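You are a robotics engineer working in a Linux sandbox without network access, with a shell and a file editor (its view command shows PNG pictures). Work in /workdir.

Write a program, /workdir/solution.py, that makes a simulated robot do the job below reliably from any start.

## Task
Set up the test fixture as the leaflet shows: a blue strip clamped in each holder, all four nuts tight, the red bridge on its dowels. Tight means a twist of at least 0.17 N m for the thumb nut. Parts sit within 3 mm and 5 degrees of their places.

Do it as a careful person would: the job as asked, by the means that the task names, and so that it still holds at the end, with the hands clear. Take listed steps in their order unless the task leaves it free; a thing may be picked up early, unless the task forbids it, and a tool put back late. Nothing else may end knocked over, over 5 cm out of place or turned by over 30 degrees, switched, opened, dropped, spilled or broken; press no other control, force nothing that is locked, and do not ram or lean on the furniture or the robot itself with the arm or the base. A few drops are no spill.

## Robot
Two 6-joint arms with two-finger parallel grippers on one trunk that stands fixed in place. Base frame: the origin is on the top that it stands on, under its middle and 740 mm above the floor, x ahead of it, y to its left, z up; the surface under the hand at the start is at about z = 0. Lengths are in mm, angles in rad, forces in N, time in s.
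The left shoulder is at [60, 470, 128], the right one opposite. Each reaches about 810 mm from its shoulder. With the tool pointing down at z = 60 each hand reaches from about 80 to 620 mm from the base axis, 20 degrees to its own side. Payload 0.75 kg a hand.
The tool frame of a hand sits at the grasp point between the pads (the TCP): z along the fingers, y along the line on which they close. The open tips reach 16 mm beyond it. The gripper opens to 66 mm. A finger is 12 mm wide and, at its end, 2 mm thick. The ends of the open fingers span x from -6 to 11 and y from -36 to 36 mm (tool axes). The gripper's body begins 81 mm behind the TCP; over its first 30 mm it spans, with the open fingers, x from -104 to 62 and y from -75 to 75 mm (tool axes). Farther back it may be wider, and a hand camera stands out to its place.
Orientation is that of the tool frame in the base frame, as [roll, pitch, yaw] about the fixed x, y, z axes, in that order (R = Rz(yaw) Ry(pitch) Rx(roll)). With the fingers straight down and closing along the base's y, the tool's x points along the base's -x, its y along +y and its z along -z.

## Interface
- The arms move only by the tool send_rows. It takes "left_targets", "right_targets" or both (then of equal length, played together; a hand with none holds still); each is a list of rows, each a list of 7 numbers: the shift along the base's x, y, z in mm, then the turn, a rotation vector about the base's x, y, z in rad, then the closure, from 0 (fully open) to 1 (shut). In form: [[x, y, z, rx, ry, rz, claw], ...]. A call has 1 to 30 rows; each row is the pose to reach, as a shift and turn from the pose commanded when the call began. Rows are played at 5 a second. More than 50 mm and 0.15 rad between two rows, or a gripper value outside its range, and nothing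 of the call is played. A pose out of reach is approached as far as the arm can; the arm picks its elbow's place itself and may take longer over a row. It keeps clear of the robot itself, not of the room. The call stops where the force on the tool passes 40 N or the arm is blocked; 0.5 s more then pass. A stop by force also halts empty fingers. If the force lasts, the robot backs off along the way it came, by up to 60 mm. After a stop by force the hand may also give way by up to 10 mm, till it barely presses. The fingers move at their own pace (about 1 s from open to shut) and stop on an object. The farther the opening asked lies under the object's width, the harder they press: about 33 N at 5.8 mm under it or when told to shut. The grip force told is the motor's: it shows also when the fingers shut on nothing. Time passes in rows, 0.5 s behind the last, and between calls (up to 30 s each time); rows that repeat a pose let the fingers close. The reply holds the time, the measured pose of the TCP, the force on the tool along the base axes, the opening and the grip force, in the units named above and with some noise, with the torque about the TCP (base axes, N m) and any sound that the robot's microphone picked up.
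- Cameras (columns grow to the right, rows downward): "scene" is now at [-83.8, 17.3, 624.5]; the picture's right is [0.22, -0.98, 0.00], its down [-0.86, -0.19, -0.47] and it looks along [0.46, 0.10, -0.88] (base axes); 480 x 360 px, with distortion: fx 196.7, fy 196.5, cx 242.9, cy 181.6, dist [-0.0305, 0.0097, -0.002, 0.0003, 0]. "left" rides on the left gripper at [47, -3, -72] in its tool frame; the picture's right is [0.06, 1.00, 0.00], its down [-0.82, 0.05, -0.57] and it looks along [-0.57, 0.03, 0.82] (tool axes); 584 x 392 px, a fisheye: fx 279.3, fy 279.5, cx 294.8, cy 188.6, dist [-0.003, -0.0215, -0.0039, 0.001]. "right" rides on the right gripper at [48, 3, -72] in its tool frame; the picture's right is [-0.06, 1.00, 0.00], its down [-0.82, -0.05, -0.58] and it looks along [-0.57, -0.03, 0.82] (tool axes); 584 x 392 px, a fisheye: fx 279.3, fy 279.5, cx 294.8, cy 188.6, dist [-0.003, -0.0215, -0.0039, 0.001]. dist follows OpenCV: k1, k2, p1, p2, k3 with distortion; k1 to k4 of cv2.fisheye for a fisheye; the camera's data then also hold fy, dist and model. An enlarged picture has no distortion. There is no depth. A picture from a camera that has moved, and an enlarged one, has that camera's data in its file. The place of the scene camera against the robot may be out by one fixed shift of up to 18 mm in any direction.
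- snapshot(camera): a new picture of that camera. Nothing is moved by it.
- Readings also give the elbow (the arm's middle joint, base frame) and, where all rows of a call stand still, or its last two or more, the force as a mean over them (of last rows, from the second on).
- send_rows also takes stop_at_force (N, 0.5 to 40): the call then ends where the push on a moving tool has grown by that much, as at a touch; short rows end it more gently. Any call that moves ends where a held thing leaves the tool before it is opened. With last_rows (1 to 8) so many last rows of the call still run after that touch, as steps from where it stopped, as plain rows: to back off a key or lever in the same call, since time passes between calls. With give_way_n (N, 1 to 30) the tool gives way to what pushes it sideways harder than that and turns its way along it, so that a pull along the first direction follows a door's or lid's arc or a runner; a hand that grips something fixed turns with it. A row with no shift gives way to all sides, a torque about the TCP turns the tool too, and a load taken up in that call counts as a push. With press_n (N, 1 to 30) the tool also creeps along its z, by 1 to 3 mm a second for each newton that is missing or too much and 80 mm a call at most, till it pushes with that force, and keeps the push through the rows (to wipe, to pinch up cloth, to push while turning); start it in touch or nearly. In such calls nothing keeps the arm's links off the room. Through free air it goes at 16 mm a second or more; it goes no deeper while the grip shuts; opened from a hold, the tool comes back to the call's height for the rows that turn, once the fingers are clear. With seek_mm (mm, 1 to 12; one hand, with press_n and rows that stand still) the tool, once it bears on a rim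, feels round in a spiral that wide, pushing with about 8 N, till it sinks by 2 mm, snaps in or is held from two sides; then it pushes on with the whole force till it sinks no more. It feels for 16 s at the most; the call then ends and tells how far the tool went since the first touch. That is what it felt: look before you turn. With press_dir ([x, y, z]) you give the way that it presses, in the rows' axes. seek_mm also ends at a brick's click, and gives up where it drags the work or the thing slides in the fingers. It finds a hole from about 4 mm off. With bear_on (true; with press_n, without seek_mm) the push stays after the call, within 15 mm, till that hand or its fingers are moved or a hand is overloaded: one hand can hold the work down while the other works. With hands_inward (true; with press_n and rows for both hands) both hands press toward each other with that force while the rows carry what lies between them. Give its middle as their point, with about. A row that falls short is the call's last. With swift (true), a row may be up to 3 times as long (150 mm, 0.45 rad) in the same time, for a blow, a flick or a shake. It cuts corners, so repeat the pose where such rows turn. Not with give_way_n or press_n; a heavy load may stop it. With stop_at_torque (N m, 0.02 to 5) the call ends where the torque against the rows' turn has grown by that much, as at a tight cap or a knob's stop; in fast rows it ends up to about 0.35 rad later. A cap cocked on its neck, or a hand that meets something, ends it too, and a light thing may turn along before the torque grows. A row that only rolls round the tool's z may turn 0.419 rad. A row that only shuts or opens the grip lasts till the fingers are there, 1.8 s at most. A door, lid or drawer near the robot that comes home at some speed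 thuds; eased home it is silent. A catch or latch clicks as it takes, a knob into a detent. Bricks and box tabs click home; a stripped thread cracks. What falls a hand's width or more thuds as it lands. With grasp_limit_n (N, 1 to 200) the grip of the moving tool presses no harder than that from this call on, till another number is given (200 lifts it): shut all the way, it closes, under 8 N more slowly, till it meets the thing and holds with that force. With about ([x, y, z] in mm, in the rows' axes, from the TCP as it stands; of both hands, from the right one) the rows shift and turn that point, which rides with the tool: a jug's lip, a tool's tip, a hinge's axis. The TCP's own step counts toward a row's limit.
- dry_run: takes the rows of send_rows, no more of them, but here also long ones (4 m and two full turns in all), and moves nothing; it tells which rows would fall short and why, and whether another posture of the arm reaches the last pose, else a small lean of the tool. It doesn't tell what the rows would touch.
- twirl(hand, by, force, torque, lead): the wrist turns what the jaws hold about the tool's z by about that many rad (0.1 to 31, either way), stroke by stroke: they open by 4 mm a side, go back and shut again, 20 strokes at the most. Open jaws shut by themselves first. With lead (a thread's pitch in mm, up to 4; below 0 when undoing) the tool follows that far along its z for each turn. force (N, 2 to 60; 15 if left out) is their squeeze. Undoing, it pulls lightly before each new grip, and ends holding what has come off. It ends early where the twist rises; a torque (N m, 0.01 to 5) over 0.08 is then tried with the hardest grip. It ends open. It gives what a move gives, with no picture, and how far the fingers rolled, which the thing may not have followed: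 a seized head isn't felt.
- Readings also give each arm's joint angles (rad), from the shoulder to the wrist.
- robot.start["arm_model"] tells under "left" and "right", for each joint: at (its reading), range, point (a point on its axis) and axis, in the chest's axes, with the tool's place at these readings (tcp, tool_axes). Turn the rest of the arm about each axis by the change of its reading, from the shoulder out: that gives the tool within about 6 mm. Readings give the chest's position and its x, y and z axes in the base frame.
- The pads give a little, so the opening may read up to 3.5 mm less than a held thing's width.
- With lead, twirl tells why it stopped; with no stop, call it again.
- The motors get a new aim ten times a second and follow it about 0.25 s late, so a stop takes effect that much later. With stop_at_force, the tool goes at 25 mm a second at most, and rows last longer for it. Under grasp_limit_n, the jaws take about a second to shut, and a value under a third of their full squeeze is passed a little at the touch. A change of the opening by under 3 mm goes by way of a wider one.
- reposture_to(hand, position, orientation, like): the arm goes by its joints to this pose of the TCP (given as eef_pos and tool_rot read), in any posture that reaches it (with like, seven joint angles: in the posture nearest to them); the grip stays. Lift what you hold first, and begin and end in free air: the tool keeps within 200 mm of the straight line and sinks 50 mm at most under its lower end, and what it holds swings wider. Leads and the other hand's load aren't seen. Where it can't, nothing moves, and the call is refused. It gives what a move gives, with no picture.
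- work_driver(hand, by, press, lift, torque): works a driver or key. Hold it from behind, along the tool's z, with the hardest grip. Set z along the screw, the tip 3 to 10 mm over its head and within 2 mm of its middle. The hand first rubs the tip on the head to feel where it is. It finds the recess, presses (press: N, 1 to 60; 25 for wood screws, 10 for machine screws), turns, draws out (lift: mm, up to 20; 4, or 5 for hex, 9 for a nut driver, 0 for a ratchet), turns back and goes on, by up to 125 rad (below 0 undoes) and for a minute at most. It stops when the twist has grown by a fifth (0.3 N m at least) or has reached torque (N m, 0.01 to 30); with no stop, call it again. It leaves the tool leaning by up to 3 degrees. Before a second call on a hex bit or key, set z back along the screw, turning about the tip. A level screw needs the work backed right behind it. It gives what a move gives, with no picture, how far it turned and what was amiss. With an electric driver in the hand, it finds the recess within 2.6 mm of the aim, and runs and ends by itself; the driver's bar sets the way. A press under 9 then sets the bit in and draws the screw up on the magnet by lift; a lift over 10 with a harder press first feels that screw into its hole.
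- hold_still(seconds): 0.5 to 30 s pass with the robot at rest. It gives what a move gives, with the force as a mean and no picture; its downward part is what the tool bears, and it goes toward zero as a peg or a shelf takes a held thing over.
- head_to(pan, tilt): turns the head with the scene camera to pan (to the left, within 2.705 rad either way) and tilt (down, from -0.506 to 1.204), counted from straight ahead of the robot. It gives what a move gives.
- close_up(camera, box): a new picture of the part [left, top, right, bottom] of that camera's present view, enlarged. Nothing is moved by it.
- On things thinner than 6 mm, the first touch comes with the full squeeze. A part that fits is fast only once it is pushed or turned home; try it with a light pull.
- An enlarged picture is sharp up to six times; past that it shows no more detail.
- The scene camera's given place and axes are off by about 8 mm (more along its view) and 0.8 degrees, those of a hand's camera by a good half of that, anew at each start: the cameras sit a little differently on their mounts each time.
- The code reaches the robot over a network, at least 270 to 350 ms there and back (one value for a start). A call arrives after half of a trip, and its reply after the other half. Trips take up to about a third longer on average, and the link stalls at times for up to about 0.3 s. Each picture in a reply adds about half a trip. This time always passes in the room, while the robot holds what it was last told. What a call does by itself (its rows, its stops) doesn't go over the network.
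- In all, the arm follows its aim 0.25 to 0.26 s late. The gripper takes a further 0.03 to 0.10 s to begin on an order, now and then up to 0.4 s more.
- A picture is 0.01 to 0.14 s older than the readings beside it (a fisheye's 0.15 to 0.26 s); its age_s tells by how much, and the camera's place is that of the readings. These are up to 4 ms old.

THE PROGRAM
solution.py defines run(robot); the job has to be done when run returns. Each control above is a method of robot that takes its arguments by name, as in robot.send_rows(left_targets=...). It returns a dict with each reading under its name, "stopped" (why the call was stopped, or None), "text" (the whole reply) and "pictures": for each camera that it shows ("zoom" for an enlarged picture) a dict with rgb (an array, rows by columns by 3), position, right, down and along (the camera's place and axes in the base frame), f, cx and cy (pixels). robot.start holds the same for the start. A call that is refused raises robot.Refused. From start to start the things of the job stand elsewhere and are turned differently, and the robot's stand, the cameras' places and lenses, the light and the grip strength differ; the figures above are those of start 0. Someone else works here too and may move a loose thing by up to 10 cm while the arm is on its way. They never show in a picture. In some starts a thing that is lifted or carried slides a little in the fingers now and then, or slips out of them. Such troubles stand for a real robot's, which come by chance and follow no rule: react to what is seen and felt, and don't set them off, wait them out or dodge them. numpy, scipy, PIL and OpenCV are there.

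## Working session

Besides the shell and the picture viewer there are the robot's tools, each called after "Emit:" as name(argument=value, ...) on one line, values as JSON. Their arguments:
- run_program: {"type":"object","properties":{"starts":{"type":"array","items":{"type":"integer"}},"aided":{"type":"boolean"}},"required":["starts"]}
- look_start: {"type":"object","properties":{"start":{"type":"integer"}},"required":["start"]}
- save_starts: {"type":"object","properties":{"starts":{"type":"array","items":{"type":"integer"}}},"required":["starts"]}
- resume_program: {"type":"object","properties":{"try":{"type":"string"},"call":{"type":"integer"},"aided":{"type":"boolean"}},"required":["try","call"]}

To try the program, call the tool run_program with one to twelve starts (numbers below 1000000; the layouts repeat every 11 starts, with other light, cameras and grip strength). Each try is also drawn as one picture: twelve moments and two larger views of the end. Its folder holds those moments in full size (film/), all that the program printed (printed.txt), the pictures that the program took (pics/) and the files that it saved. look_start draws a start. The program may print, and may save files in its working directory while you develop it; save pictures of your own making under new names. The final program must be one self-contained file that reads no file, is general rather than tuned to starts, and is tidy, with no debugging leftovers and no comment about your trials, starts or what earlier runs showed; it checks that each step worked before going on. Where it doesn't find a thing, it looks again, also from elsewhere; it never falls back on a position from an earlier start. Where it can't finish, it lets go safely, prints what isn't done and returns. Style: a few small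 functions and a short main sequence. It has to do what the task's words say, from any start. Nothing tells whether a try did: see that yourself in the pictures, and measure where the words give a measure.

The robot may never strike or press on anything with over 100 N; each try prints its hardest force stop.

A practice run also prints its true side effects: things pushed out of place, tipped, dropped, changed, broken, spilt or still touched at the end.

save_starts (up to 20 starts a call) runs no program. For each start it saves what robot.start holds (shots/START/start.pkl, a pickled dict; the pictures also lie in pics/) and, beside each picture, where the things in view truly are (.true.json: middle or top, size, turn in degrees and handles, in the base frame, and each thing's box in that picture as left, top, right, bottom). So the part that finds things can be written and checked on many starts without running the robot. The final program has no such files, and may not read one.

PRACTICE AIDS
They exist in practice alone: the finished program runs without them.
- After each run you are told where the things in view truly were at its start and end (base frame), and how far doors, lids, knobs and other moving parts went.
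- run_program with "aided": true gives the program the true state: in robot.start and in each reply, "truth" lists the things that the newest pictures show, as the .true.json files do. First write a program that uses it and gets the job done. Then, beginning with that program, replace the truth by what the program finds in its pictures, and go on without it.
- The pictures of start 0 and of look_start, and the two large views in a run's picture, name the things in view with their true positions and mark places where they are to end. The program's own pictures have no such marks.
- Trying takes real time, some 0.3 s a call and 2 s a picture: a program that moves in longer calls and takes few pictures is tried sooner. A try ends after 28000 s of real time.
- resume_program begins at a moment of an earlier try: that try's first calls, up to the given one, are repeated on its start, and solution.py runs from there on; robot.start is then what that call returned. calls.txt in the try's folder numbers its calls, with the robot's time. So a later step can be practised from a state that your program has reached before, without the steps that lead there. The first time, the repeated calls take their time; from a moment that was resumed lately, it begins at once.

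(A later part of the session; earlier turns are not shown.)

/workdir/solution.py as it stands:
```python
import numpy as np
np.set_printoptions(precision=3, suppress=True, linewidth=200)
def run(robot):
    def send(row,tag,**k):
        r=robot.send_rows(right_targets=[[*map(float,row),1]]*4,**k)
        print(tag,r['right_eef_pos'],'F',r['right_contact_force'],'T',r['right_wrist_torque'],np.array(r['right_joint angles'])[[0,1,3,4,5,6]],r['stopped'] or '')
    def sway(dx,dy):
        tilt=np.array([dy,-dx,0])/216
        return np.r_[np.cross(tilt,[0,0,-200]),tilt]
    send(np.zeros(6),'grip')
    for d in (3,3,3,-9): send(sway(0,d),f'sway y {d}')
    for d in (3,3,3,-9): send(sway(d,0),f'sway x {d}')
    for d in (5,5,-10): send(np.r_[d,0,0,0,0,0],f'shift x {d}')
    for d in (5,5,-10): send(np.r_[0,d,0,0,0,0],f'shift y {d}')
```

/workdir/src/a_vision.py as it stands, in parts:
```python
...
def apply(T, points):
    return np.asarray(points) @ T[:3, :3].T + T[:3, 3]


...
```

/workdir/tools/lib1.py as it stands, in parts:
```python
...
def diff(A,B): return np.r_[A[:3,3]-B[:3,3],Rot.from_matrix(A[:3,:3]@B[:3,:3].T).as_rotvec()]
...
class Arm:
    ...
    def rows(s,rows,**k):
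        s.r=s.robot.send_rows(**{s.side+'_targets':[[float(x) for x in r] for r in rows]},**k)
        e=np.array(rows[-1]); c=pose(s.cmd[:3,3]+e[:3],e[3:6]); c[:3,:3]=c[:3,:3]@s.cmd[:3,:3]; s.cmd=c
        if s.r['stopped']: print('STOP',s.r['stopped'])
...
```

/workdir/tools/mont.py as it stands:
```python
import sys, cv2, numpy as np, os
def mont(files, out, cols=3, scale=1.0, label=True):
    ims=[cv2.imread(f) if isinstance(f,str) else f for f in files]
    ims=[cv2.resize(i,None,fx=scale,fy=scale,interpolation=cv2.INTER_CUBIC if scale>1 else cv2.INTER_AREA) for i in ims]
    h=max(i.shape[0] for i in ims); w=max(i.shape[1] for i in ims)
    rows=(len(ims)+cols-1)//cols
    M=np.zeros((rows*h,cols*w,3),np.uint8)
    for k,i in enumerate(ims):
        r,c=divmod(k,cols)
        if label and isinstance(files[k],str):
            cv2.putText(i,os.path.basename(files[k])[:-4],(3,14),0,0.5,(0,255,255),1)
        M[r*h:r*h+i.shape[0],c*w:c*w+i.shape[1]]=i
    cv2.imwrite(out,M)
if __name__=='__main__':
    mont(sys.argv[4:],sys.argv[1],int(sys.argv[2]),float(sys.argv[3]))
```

Emit:
resume_program(try="009_start6", call=550)

```text
start 6: the program ran to its end; ended at 898 s after 15 calls; force stops 0; side effects: clamp nut is still touched; picture: runs/012_start6/film.png
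truly, at the start (base frame, mm): strip holder middle [-6.0, 250.0, 11.0], turned -98.0 degrees; test strip middle [213.0, 339.0, 21.0], turned -102.0 degrees; clamp disc middle [81.0, -144.0, 9.0], turned -93.0 degrees; clamp disc middle [77.0, -204.0, 9.0], turned -93.0 degrees; strip holder middle [36.0, 353.0, 11.0], turned -82.0 degrees; test strip middle [202.0, 290.0, 21.0], turned -102.0 degrees; clamp disc middle [74.0, -264.0, 9.0], turned -93.0 degrees; clamp disc middle [71.0, -323.0, 9.0], turned -93.0 degrees; shadow bridge middle [197.0, -170.0, 23.0], turned -61.0 degrees; thumb nut middle [15.0, -140.0, 12.0], turned -93.0 degrees; thumb nut middle [11.0, -200.0, 12.0], turned -93.0 degrees; thumb nut middle [8.0, -260.0, 12.0], turned -93.0 degrees; thumb nut middle [5.0, -320.0, 12.0], turned -93.0 degrees; strip carton middle [540.0, 560.0, 23.0], turned -83.0 degrees; strip rest middle [207.0, 314.0, 10.0], turned -102.0 degrees; gear carton middle [540.0, 820.0, 35.0], turned -97.0 degrees
truly, at the end (base frame, mm): strip holder middle [129.0, -7.0, 55.0], turned -90.0 degrees; test strip middle [129.0, 102.0, 40.0], turned -90.0 degrees; clamp disc middle [180.0, 103.0, 46.0], turned -102.0 degrees; clamp disc middle [80.0, 103.0, 46.0], turned -92.0 degrees; strip holder middle [129.0, 103.0, 33.0], turned -90.0 degrees; test strip middle [129.0, -8.0, 62.0], turned -91.0 degrees; clamp disc middle [180.0, -7.0, 68.0], turned -105.0 degrees; clamp disc middle [80.0, -8.0, 68.0], turned -93.0 degrees; shadow bridge middle [197.0, -170.0, 23.0], turned -61.0 degrees; thumb nut middle [180.0, 102.0, 64.0], turned -115.0 degrees; thumb nut middle [80.0, 102.0, 64.0], turned -107.0 degrees; thumb nut middle [180.0, -8.0, 86.0], turned -123.0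 degrees; thumb nut middle [80.0, -8.0, 86.0], turned -119.0 degrees; clamp tray middle [46.0, -231.0, 5.0], turned -94.0 degrees; strip rest middle [207.0, 315.0, 10.0], turned -102.0 degrees; strip carton middle [540.0, 560.0, 23.0], turned -83.0 degrees
grip [75.6, -5.5, 98.5] F [0.1, -5.6, 2.9] T [0.25, -0.02, 0.0] [ 1.529  0.405  1.443  0.021  1.278 -0.298] 
sway y 3 [75.7, -5.5, 98.5] F [0.9, -4.6, 7.0] T [-0.3, -0.21, 0.03] [ 1.527  0.405  1.443  0.023  1.278 -0.3  ] 
sway y 3 [75.7, -5.5, 98.5] F [0.2, -12.7, 7.4] T [-0.17, 0.03, -0.02] [ 1.527  0.405  1.443  0.023  1.278 -0.3  ] 
sway y 3 [75.6, -5.0, 98.1] F [0.5, -7.8, 14.0] T [-0.55, 0.01, -0.01] [ 1.527  0.403  1.449  0.023  1.267 -0.297] 
sway y -9 [75.5, -5.0, 98.1] F [0.3, -1.0, 2.7] T [0.17, 0.06, 0.01] [ 1.527  0.401  1.449  0.024  1.267 -0.295] 
sway x 3 [75.5, -5.0, 98.1] F [-0.9, -2.1, 2.2] T [0.19, 0.33, -0.05] [ 1.529  0.403  1.449  0.021  1.267 -0.293] 
sway x 3 [75.3, -5.1, 98.0] F [-0.9, -2.5, 2.4] T [0.16, 0.4, -0.07] [ 1.536  0.403  1.449  0.007  1.269 -0.284] 
sway x 3 [75.3, -5.4, 97.7] F [-1.6, -9.1, -0.5] T [0.27, 0.29, -0.03] [ 1.541  0.403  1.449 -0.007  1.269 -0.281] 
sway x -9 [75.6, -5.3, 97.7] F [0.2, -8.6, -0.9] T [0.32, -0.25, 0.09] [ 1.531  0.405  1.447  0.017  1.272 -0.295] 
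shift x 5 [75.7, -5.3, 97.7] F [-0.8, -2.0, 2.5] T [0.19, -0.26, 0.0] [ 1.529  0.405  1.447  0.021  1.272 -0.298] 
shift x 5 [75.7, -5.4, 97.7] F [-2.7, -9.5, 0.3] T [0.34, -0.2, -0.04] [ 1.527  0.405  1.445  0.026  1.272 -0.309] 
shift x -10 [75.7, -5.3, 97.7] F [0.4, 1.2, 3.9] T [-0.01, 0.14, 0.03] [ 1.527  0.405  1.445  0.024  1.274 -0.298] 
shift y 5 [75.7, -5.1, 97.6] F [0.7, -18.1, 2.2] T [0.29, 0.05, 0.0] [ 1.527  0.414  1.431  0.024  1.29  -0.297] 
shift y 5 [75.7, -4.9, 97.4] F [-0.4, -26.3, 7.0] T [0.19, 0.01, -0.01] [ 1.527  0.428  1.412  0.024  1.316 -0.295] 
shift y -10 [75.6, -5.1, 97.5] F [0.9, 9.9, 8.0] T [-0.37, 0.07, -0.02] [ 1.527  0.41   1.44   0.023  1.281 -0.295]
```

```bash
cd /workdir; cut -c1-250 runs/012_start6/printed.txt | head -5
```

```text
grip [75.6, -5.5, 98.5] F [0.1, -5.6, 2.9] T [0.25, -0.02, 0.0] [ 1.529  0.405  1.443  0.021  1.278 -0.298] 
sway y 3 [75.7, -5.5, 98.5] F [0.9, -4.6, 7.0] T [-0.3, -0.21, 0.03] [ 1.527  0.405  1.443  0.023  1.278 -0.3  ] 
sway y 3 [75.7, -5.5, 98.5] F [0.2, -12.7, 7.4] T [-0.17, 0.03, -0.02] [ 1.527  0.405  1.443  0.023  1.278 -0.3  ] 
sway y 3 [75.6, -5.0, 98.1] F [0.5, -7.8, 14.0] T [-0.55, 0.01, -0.01] [ 1.527  0.403  1.449  0.023  1.267 -0.297] 
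sway y -9 [75.5, -5.0, 98.1] F [0.3, -1.0, 2.7] T [0.17, 0.06, 0.01] [ 1.527  0.401  1.449  0.024  1.267 -0.295] 
```

```bash
cd /workdir && cat > exp/e4.py <<'E'
import numpy as np
from scipy.spatial.transform import Rotation as R
np.set_printoptions(precision=2, suppress=True, linewidth=200)
def run(robot):
    def send(rows):
        r=robot.send_rows(right_targets=[[*map(float,row),.45] for row in rows+[rows[-1]]])
        return np.array(r['right_eef_pos'])+R.from_euler('xyz',r['right_tool_rot']).apply([0,0,16])
    def sway(dx,dy,dz=0):
        tilt=np.array([dy,-dx,0])/216
        return np.r_[np.cross(tilt,[0,0,-200])+[0,0,dz],tilt]
    for name,amp,n,step in (('plain',0,1,0),('alt3',3,4,np.pi),('spin3',3,8,np.pi/2),('spin2',2,6,2.1)):
        send([np.r_[0,0,20*k,0,0,0] for k in (1,2,3,4)]); p0=send([np.r_[0,0,-10*k,0,0,0] for k in (1,2,3)])
        rng=np.random.default_rng(1); c=np.zeros(2); E=[]
        for i in range(14):
            d=rng.uniform(-1,1,2); c=c+d; dz=-3*(i%2)
            zs=[amp*(1-k/n)*np.exp(1j*(step*k+np.pi/4)) for k in range(n+1)]
            p=send([sway(d[0]+z.real,d[1]+z.imag,dz*min(1,(k+1)/2)) for k,z in enumerate(zs)])
            E.append(np.r_[p[:2]-p0[:2]-c,p[2]-p0[2]])
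        E=np.array(E)
        print(name,'x',E[:,0],'\n   y',E[:,1],'\n   z',E[:,2],'sd of steps',np.diff(E[1:,:2],axis=0).std(0))
E
cp exp/e4.py solution.py
```

```text
(no output)
```

Emit:
resume_program(try="009_start6", call=550)

```text
start 6: the program ran to its end; ended at 1011 s after 64 calls; force stops 0; side effects: none; picture: runs/013_start6/film.png
truly, at the start (base frame, mm): strip holder middle [-6.0, 250.0, 11.0], turned -98.0 degrees; test strip middle [213.0, 339.0, 21.0], turned -102.0 degrees; clamp disc middle [81.0, -144.0, 9.0], turned -93.0 degrees; clamp disc middle [77.0, -204.0, 9.0], turned -93.0 degrees; strip holder middle [36.0, 353.0, 11.0], turned -82.0 degrees; test strip middle [202.0, 290.0, 21.0], turned -102.0 degrees; clamp disc middle [74.0, -264.0, 9.0], turned -93.0 degrees; clamp disc middle [71.0, -323.0, 9.0], turned -93.0 degrees; shadow bridge middle [197.0, -170.0, 23.0], turned -61.0 degrees; thumb nut middle [15.0, -140.0, 12.0], turned -93.0 degrees; thumb nut middle [11.0, -200.0, 12.0], turned -93.0 degrees; thumb nut middle [8.0, -260.0, 12.0], turned -93.0 degrees; thumb nut middle [5.0, -320.0, 12.0], turned -93.0 degrees; strip carton middle [540.0, 560.0, 23.0], turned -83.0 degrees; strip rest middle [207.0, 314.0, 10.0], turned -102.0 degrees; gear carton middle [540.0, 820.0, 35.0], turned -97.0 degrees
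truly, at the end (base frame, mm): strip holder middle [129.0, -7.0, 55.0], turned -90.0 degrees; test strip middle [129.0, 102.0, 40.0], turned -90.0 degrees; clamp disc middle [180.0, 103.0, 46.0], turned -102.0 degrees; clamp disc middle [80.0, 103.0, 46.0], turned -92.0 degrees; strip holder middle [129.0, 103.0, 33.0], turned -90.0 degrees; test strip middle [129.0, -8.0, 62.0], turned -91.0 degrees; clamp disc middle [180.0, -7.0, 68.0], turned -105.0 degrees; clamp disc middle [80.0, -8.0, 68.0], turned -93.0 degrees; shadow bridge middle [197.0, -170.0, 23.0], turned -61.0 degrees; thumb nut middle [180.0, 102.0, 64.0], turned -115.0 degrees; thumb nut middle [80.0, 102.0, 64.0], turned -107.0 degrees; thumb nut middle [180.0, -8.0, 86.0], turned -123.0 degrees; thumb nut middle [80.0, -8.0, 86.0], turned -120.0 degrees; strip rest middle [207.0, 315.0, 10.0], turned -102.0 degrees; clamp tray middle [46.0, -231.0, 5.0], turned -94.0 degrees; strip carton middle [540.0, 560.0, 23.0], turned -83.0 degrees
plain x [-0.02 -0.5  -0.12 -0.77 -0.87 -1.37 -1.07 -0.55  0.18  0.48 -0.02  0.01 -0.92 -0.78] 
   y [-0.9  -0.25 -0.2  -0.75  0.09 -0.38 -1.17 -0.93 -0.84 -0.76 -0.43 -1.29 -1.84 -0.74] 
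   z [  0.   -1.4  -1.5  -3.8  -3.8  -5.4  -5.8  -8.   -8.4 -10.7 -10.9 -12.4 -12.6 -15.4] sd of steps [0.49 0.6 ]
alt3 x [ 0.1   0.05  0.33  0.53 -0.01  0.56 -0.07  0.65  0.41 -0.07  0.21  0.21  0.38  0.72] 
   y [-0.91 -0.46 -0.2  -0.64 -1.11 -0.9  -1.06 -0.74 -0.63 -0.78 -1.3  -1.59 -0.96 -1.36] 
   z [ -2.1   -3.5   -3.7   -6.2   -5.9   -8.5   -8.5  -10.2  -10.1  -12.39 -14.   -15.2  -15.7  -17.  ] sd of steps [0.42 0.35]
spin3 x [-1.41 -0.27 -1.18 -1.41 -0.77 -0.84 -0.28 -1.19 -1.31 -0.94 -0.26 -1.07 -0.73 -1.42] 
   y [-0.24 -0.51 -0.12 -0.03 -1.34 -1.21 -0.03 -0.15 -0.16 -0.44 -0.55 -1.39 -0.41 -1.24] 
   z [ -2.4   -6.9   -6.69  -8.89  -8.9  -11.3  -11.9  -13.89 -14.19 -16.29 -17.1  -19.19 -18.89 -22.2 ] sd of steps [0.59 0.69]
spin2 x [0.56 0.08 0.43 0.73 0.43 0.76 0.89 0.43 0.85 0.45 0.63 0.98 0.37 0.51] 
   y [ 0.04 -0.33 -0.9  -0.38 -1.58 -1.01 -1.34 -0.83 -1.89 -0.89 -1.71 -1.05 -1.38 -1.48] 
   z [ -0.3   -3.9   -3.3   -6.6   -5.7  -10.2   -9.7  -12.4  -12.2  -14.09 -14.7  -17.7  -17.4  -20.5 ] sd of steps [0.35 0.71]
```

```bash
cd /workdir && n=$(grep -n "not to be seen in the hand" runs/009_start9/printed.txt | cut -d: -f1); sed -n "$((n-42)),$((n+3))p" runs/009_start9/printed.txt | cut -c1-160; echo ...; sed -n "$((n+4)),$((n+70))p" runs/009_start9/printed.txt | grep -E "fit|=====|TROUBLE" | cut -c1-140
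```

```text
  #331 t536 step_down r [ 0. -0. -3.] -> [189.7  -7.   80.7] [ 0.9  0.  74.2] F [1.4, 5.9, 12.9] gap 33.0 32.7 
    [ 0.07  0.24 -1.24  0.81  0.14 -0.13] 12.9
  #332 t537 step_down r [-0. -0. -3.] -> [189.6  -6.8  80.5] [ 0.8 -0.2 74.4] F [1.0, 3.0, 15.5] gap 33.0 32.8 
    [ 0.    0.5  -1.45  1.03  0.07 -0.01] 15.5
  #333 t539 grip r [0. 0. 0.] -> [195.2  -8.   79.7] [ 0.7 -0.2 74.5] F [-0.2, -8.2, 8.1] gap 47.6 0.2 
  #334 t541 move r [-0.1  0.1 55.1] -> [190.9  -8.6 113. ] [ 0.8  2.4 74.7] F [0.3, 0.5, -6.4] gap 47.9 0.0 
  #335 close_up check_seat
      fit base plate score 0.62 size 3893 d [-0.1   0.1   0.01 -0.12 -0.1   0.01] at [138.71  48.16   0.01]
      fit clamp disc score 0.73 size 243 d [ 0.08  0.15 -0.48  0.1  -0.27  0.  ] at [188.83  -9.83  63.52]
seated clamp disc [ 0.08  0.15 -0.48  0.1  -0.27  0.  ] 0.73
===== clamp disc [  65.16 -351.31    4.41]
  #336 t544 grip r [0. 0. 0.] -> [191.1  -8.2 114.2] [ 0.9  2.2 74.7] F [1.0, 2.6, -5.5] gap 47.9 0.1 
  #337 dry every row is in reach
  #338 dry right hand would fall short: row 2 (row 2: the arm would meet the robot's body; short by 44.0 mm and 0.0 rad; no clear posture reaches the last pose 
  #339 dry right hand would fall short: row 2 (row 2: the arm would meet the robot's body; short by 79.0 mm and 0.0 rad; no clear posture reaches the last pose 
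  #340 dry right hand would fall short: row 2 (row 2: the arm would meet the robot's body; short by 79.0 mm and 0.0 rad; no clear posture reaches the last pose 
  #341 dry right hand would fall short: row 2 (row 2: the arm would meet the robot's body; short by 79.0 mm and 0.0 rad; no clear posture reaches the last pose 
  #342 dry every row is in reach
  #343 dry right hand would fall short: row 2 (row 2: the arm would meet the robot's body; short by 62.0 mm and 0.0 rad; no clear posture reaches the last pose 
  #344 dry right hand would fall short: row 2 (row 2: the arm would meet the robot's body; short by 81.0 mm and 0.0 rad; no clear posture reaches the last pose 
  #345 dry right hand would fall short: row 2 (row 2: the arm would meet the robot's body; short by 78.0 mm and 0.0 rad; no clear posture reaches the last pose 
  #346 dry right hand would fall short: row 2 (row 2: the arm would meet the robot's body; short by 81.0 mm and 0.0 rad; no clear posture reaches the last pose 
  #347 dry every row is in reach
  #348 dry every row is in reach
  #349 t549 move r [-0.1  0.1 23.9] -> [190.9  -8.1 135.9] [ 0.9  2.4 74.6] F [1.1, 2.6, -6.2] gap 47.9 0.0 
  #350 t553 move r [-123.1 -338.6   -3.1] -> [  66.3 -341.4  150.6] [-0.1  9.  87.7] F [1.6, 6.7, 2.9] gap 47.9 0.1 
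  #351 t555 move r [ -0.8  -3.7 -57.9] -> [  64.3 -347.5   94.3] [ 0.  11.5 87.4] F [-0.1, 0.9, 5.7] gap 47.9 0.1 
  #352 close_up pick
      fit clamp disc score 0.80 size 284 d [ 0.08  1.56 -6.85  0.18 -0.04  0.01] at [  61.23 -349.74   -2.85]
  #353 t558 move r [ -2.6   3.9 -49. ] -> [  62.2 -342.9   44.4] [-0.1 11.4 87.7] F [0.7, 1.1, 5.2] gap 47.9 0.0 
  #354 close_up pick
      fit clamp disc score 0.79 size 284 d [ 0.37  0.64 -4.39  0.08 -0.11 -0.  ] at [  61.61 -350.1    -0.39]
  #355 t560 move r [ -0.2  -1.  -14.5] -> [  61.4 -344.    31.1] [-0.1 11.5 87.4] F [1.3, 1.8, 6.5] gap 47.9 0.0 
  #356 t561 step_down r [ 0.3  0.  -6. ] -> [  61.1 -344.3   24.8] [-0.1 11.5 87.3] F [-0.7, 1.2, 5.1] gap 47.9 0.2 
  #357 t563 step_down r [ 0.6  0.2 -5.5] -> [  61.9 -344.5   19.3] [-0.1 11.5 87.4] F [-1.0, 1.0, 5.6] gap 47.9 0.1 
  #358 t564 step_down r [-0.   0.4 -1.1] -> [  61.7 -344.2   18.5] [ 0.  11.6 87.6] F [0.2, 2.0, 11.9] gap 47.9 0.0 
  #359 t566 grip r [0. 0. 0.] -> [  61.6 -343.6   18.4] [ 0.1 11.2 87.6] F [-2.0, -2.8, 14.2] gap 33.1 33.2 
  #360 t568 move r [ -0.6  -0.1 120.6] -> [  62.1 -346.1  132. ] [-0.2 12.5 87.4] F [-1.4, 0.3, -7.5] gap 32.2 32.9 
  #361 t572 move r [ 24.4 342.3  -2.8] -> [ 87.6  -2.9 130.6] [ 0.2 11.1 86.9] F [-0.6, -16.7, -4.4] gap 32.2 32.9 
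  #362 close_up see_held
      fit base plate score 0.65 size 3244 d [ 0.52  1.32 -0.02  0.1   0.05  0.07] at [139.33  49.39  -0.02]
      fit clamp disc score 0.38 size 262 d [-0.11 -2.83  4.54  0.43  0.08 -0.01] at [ 86.64 -12.7  116.93]
TROUBLE it is not to be seen in the hand
  #363 t575 move r [ 0.1  0.1 27.2] -> [ 87.9  -3.5 155.2] [ 0.3 11.5 86.8] F [-0.7, -14.5, -5.8] gap 32.2 32.5 
  #364 t579 move r [ -24.4 -340.4   -2.5] -> [  62.7 -340.9  158. ] [-0.3 10.5 87.4] F [1.2, 6.9, 2.1] gap 32.2 33.2 
  #365 t582 move r [  -0.5   -3.1 -120.4] -> [  61.7 -346.2   40.1] [ 0.  10.9 87.5] F [1.2, 0.9, 5.5] gap 32.2 33.7 
...
      fit clamp disc score 0.00 size 0 d [0. 0. 0. 0. 0. 0.] at [207. 107.   4.]
      fit clamp disc score 0.68 size 148 d [ 0.38  0.06  0.1  -0.03 -0.02  0.  ] at [  64.38 -341.94    4.1 ]
      fit clamp disc score 0.00 size 0 d [0. 0. 0. 0. 0. 0.] at [217. -13.   4.]
      fit clamp disc score 0.33 size 154 d [ 0.34  0.28  0.12 -0.07 -0.03  0.  ] at [   6.34 -280.72    4.12]
      fit clamp disc score 0.37 size 143 d [-0.22 -0.34  0.12 -0.03 -0.01  0.  ] at [  20.78 -160.34    4.12]
===== clamp disc [  64.38 -341.94    4.1 ]
      fit clamp disc score 0.62 size 263 d [ 0.29 -1.62  5.06 -0.    0.05 -0.01] at [  60.67 -344.56    9.06]
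      fit clamp disc score 0.38 size 273 d [-0.75  1.37 -1.3  -0.02 -0.    0.01] at [  -0.37 -342.57    2.7 ]
      fit clamp disc score 0.85 size 323 d [ 0.19  2.27 -2.43 -0.32 -0.05  0.04] at [  40.86 -274.29    1.57]
TROUBLE it is not where it was
      fit clamp disc score 0.00 size 0 d [0. 0. 0. 0. 0. 0.] at [207. 107.   4.]
      fit clamp disc score 0.69 size 146 d [ 0.3  -0.23  0.4  -0.02 -0.    0.  ] at [  44.3  -274.23    4.4 ]
      fit clamp disc score 0.00 size 0 d [0. 0. 0. 0. 0. 0.] at [217. -13.   4.]
      fit clamp disc score 0.36 size 149 d [ 0.2   0.27  0.01 -0.05 -0.02  0.  ] at [  13.2  -220.73    4.01]
      fit clamp disc score 0.36 size 143 d [-0.03 -0.2   0.15 -0.03 -0.01  0.  ] at [  20.97 -160.2     4.15]
===== clamp disc [  44.3  -274.23    4.4 ]
      fit clamp disc score 0.81 size 306 d [-0.35  1.84 -6.85  0.39 -0.01 -0.02] at [  41.95 -273.39   -2.85]
      fit clamp disc score 0.36 size 313 d [ 0.91 -0.09  3.96  0.03  0.1   0.  ] at [  10.2  -284.31    7.96]
      fit clamp disc score 0.76 size 317 d [ 0.13  0.99 -2.54 -0.12  0.08  0.09] at [  42.08 -274.4     1.46]
      fit clamp disc score 0.46 size 238 d [-6.09  0.68  0.93  0.2   0.01 -0.15] at [   8.86 -225.71    4.93]
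```

```bash
cd /workdir && cat > tools/zstat.py <<'E'
import pickle, numpy as np, sys
np.set_printoptions(precision=1, suppress=True, linewidth=200)
for d in sys.argv[1:]:
    L=pickle.load(open(f'runs/{d}/log.pkl','rb'))['log']; print(d)
    cams={e['n']:e['args']['camera'] for e in L if e['call']=='close_up'}
    seen={}
    for e in L:
        if e['call']=='fit' and cams[e['n']]!='scene' and e['name'] not in('base plate','fingers') and e['fit']['score']>.5 and e['who']=='find':
            P=e['fit']['pose']; c=np.linalg.inv(e['camera'])@P
            if abs(c[0,3])<20 and np.linalg.norm(P[:2,3]-e['camera'][:2,3])<75: seen.setdefault(e['n'],(e['name'],cams[e['n']][0],P[:3,3],np.linalg.norm(c[:3,3]),e['fit']['score']))
    ns=sorted(seen)
    for a in ns:
        if a+2 in seen: print(a,*seen[a][:3],f"{seen[a][3]:.0f} {seen[a][4]:.2f} |",seen[a+2][2],f"{seen[a+2][3]:.0f} {seen[a+2][4]:.2f}")
E
python3 tools/zstat.py 009_start6 009_start9; python3 tools/mont.py /tmp/m.png 2 0.6 runs/009_start9/fit_0352.png runs/009_start9/fit_0354.png runs/009_start9/fit_0362.png runs/009_start9/fit_0335.png
```

```text
009_start6
16 strip holder l [-11.1 228.2  -0.3] 169 0.81 | [-11.5 228.1  -0.1] 128 0.79
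90 strip holder l [ 30.7 332.8   0.2] 181 0.77 | [ 30.5 333.2   0.4] 139 0.78
127 strip holder l [ 29.5 314.7   0.2] 180 0.79 | [ 29.3 314.8   0.5] 139 0.77
175 strip l [200.  272.5  19.6] 164 1.03 | [200.1 272.1  19.4] 124 1.04
210 strip l [209.1 319.6  19.3] 165 1.03 | [209.7 319.7  19.2] 123 1.04
249 clamp disc r [  78.1 -161.7    2.4] 167 0.86 | [  78.6 -161.5    2.6] 124 0.86
292 clamp disc r [  75.8 -222.7    2.7] 165 0.86 | [  76.5 -222.9    2.9] 124 0.86
338 clamp disc r [  74.1 -280.9    2.5] 171 0.79 | [  74.7 -281.3    3.4] 126 0.84
374 clamp disc r [  70.7 -342.3    0.1] 171 0.78 | [  71.2 -342.5    1.4] 127 0.83
410 thumb nut r [  15.  -157.6    3.8] 164 0.92 | [  15.4 -157.6    3.9] 126 0.93
449 thumb nut r [  11.5 -217.4    3.7] 163 0.92 | [  11.9 -217.1    3.6] 125 0.93
485 thumb nut r [   7.  -277.3    4. ] 170 0.82 | [   7.1 -277.     3.8] 129 0.89
516 thumb nut r [   2.9 -337.8    3.9] 168 0.83 | [   3.4 -337.8    3.6] 129 0.86
951 bridge r [ 194.8 -188.1    0.1] 192 0.94 | [ 195.1 -188.4   -0.9] 154 0.94
009_start9
16 strip holder l [ 24.4 224.8   0.2] 174 0.79 | [ 24.1 224.6  -0. ] 132 0.77
64 strip holder l [ 17.7 313.2   0.4] 170 0.79 | [ 17.2 313.    0.5] 132 0.79
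122 strip l [176.9 247.1  19.1] 168 1.02 | [177.2 246.7  19. ] 127 1.03
171 strip l [184.  296.1  19.4] 167 1.02 | [183.9 295.8  19.4] 127 1.03
218 clamp disc r [  85.2 -172.3    3.2] 167 0.84 | [  85.  -172.9    4. ] 126 0.83
264 clamp disc r [  78.8 -231.5    2. ] 167 0.83 | [  78.4 -231.7    2.5] 126 0.84
303 clamp disc r [  69.5 -289.5   -2. ] 175 0.81 | [  69.2 -290.     1.2] 126 0.81
352 clamp disc r [  61.2 -349.7   -2.8] 179 0.80 | [  61.6 -350.1   -0.4] 127 0.79
405 clamp disc r [  42.  -273.4   -2.9] 176 0.81 | [  42.1 -274.4    1.5] 125 0.76
445 thumb nut r [  18.2 -164.5    1.2] 167 0.88 | [  18.2 -164.6    1.9] 127 0.84
488 thumb nut r [  11.  -223.9    0.1] 170 0.88 | [  10.9 -224.5    0.6] 126 0.83
525 thumb nut r [  -5.2 -286.4    0.3] 174 0.78 | [  -4.1 -344.3   -0.4] 126 0.92
555 thumb nut r [  -3.9 -342.8   -0. ] 174 0.78 | [  -4.1 -343.3   -0. ] 130 0.79
994 bridge r [ 174.6 -153.9   -1.7] 195 0.95 | [ 174.5 -154.5   -1.1] 156 0.95
```

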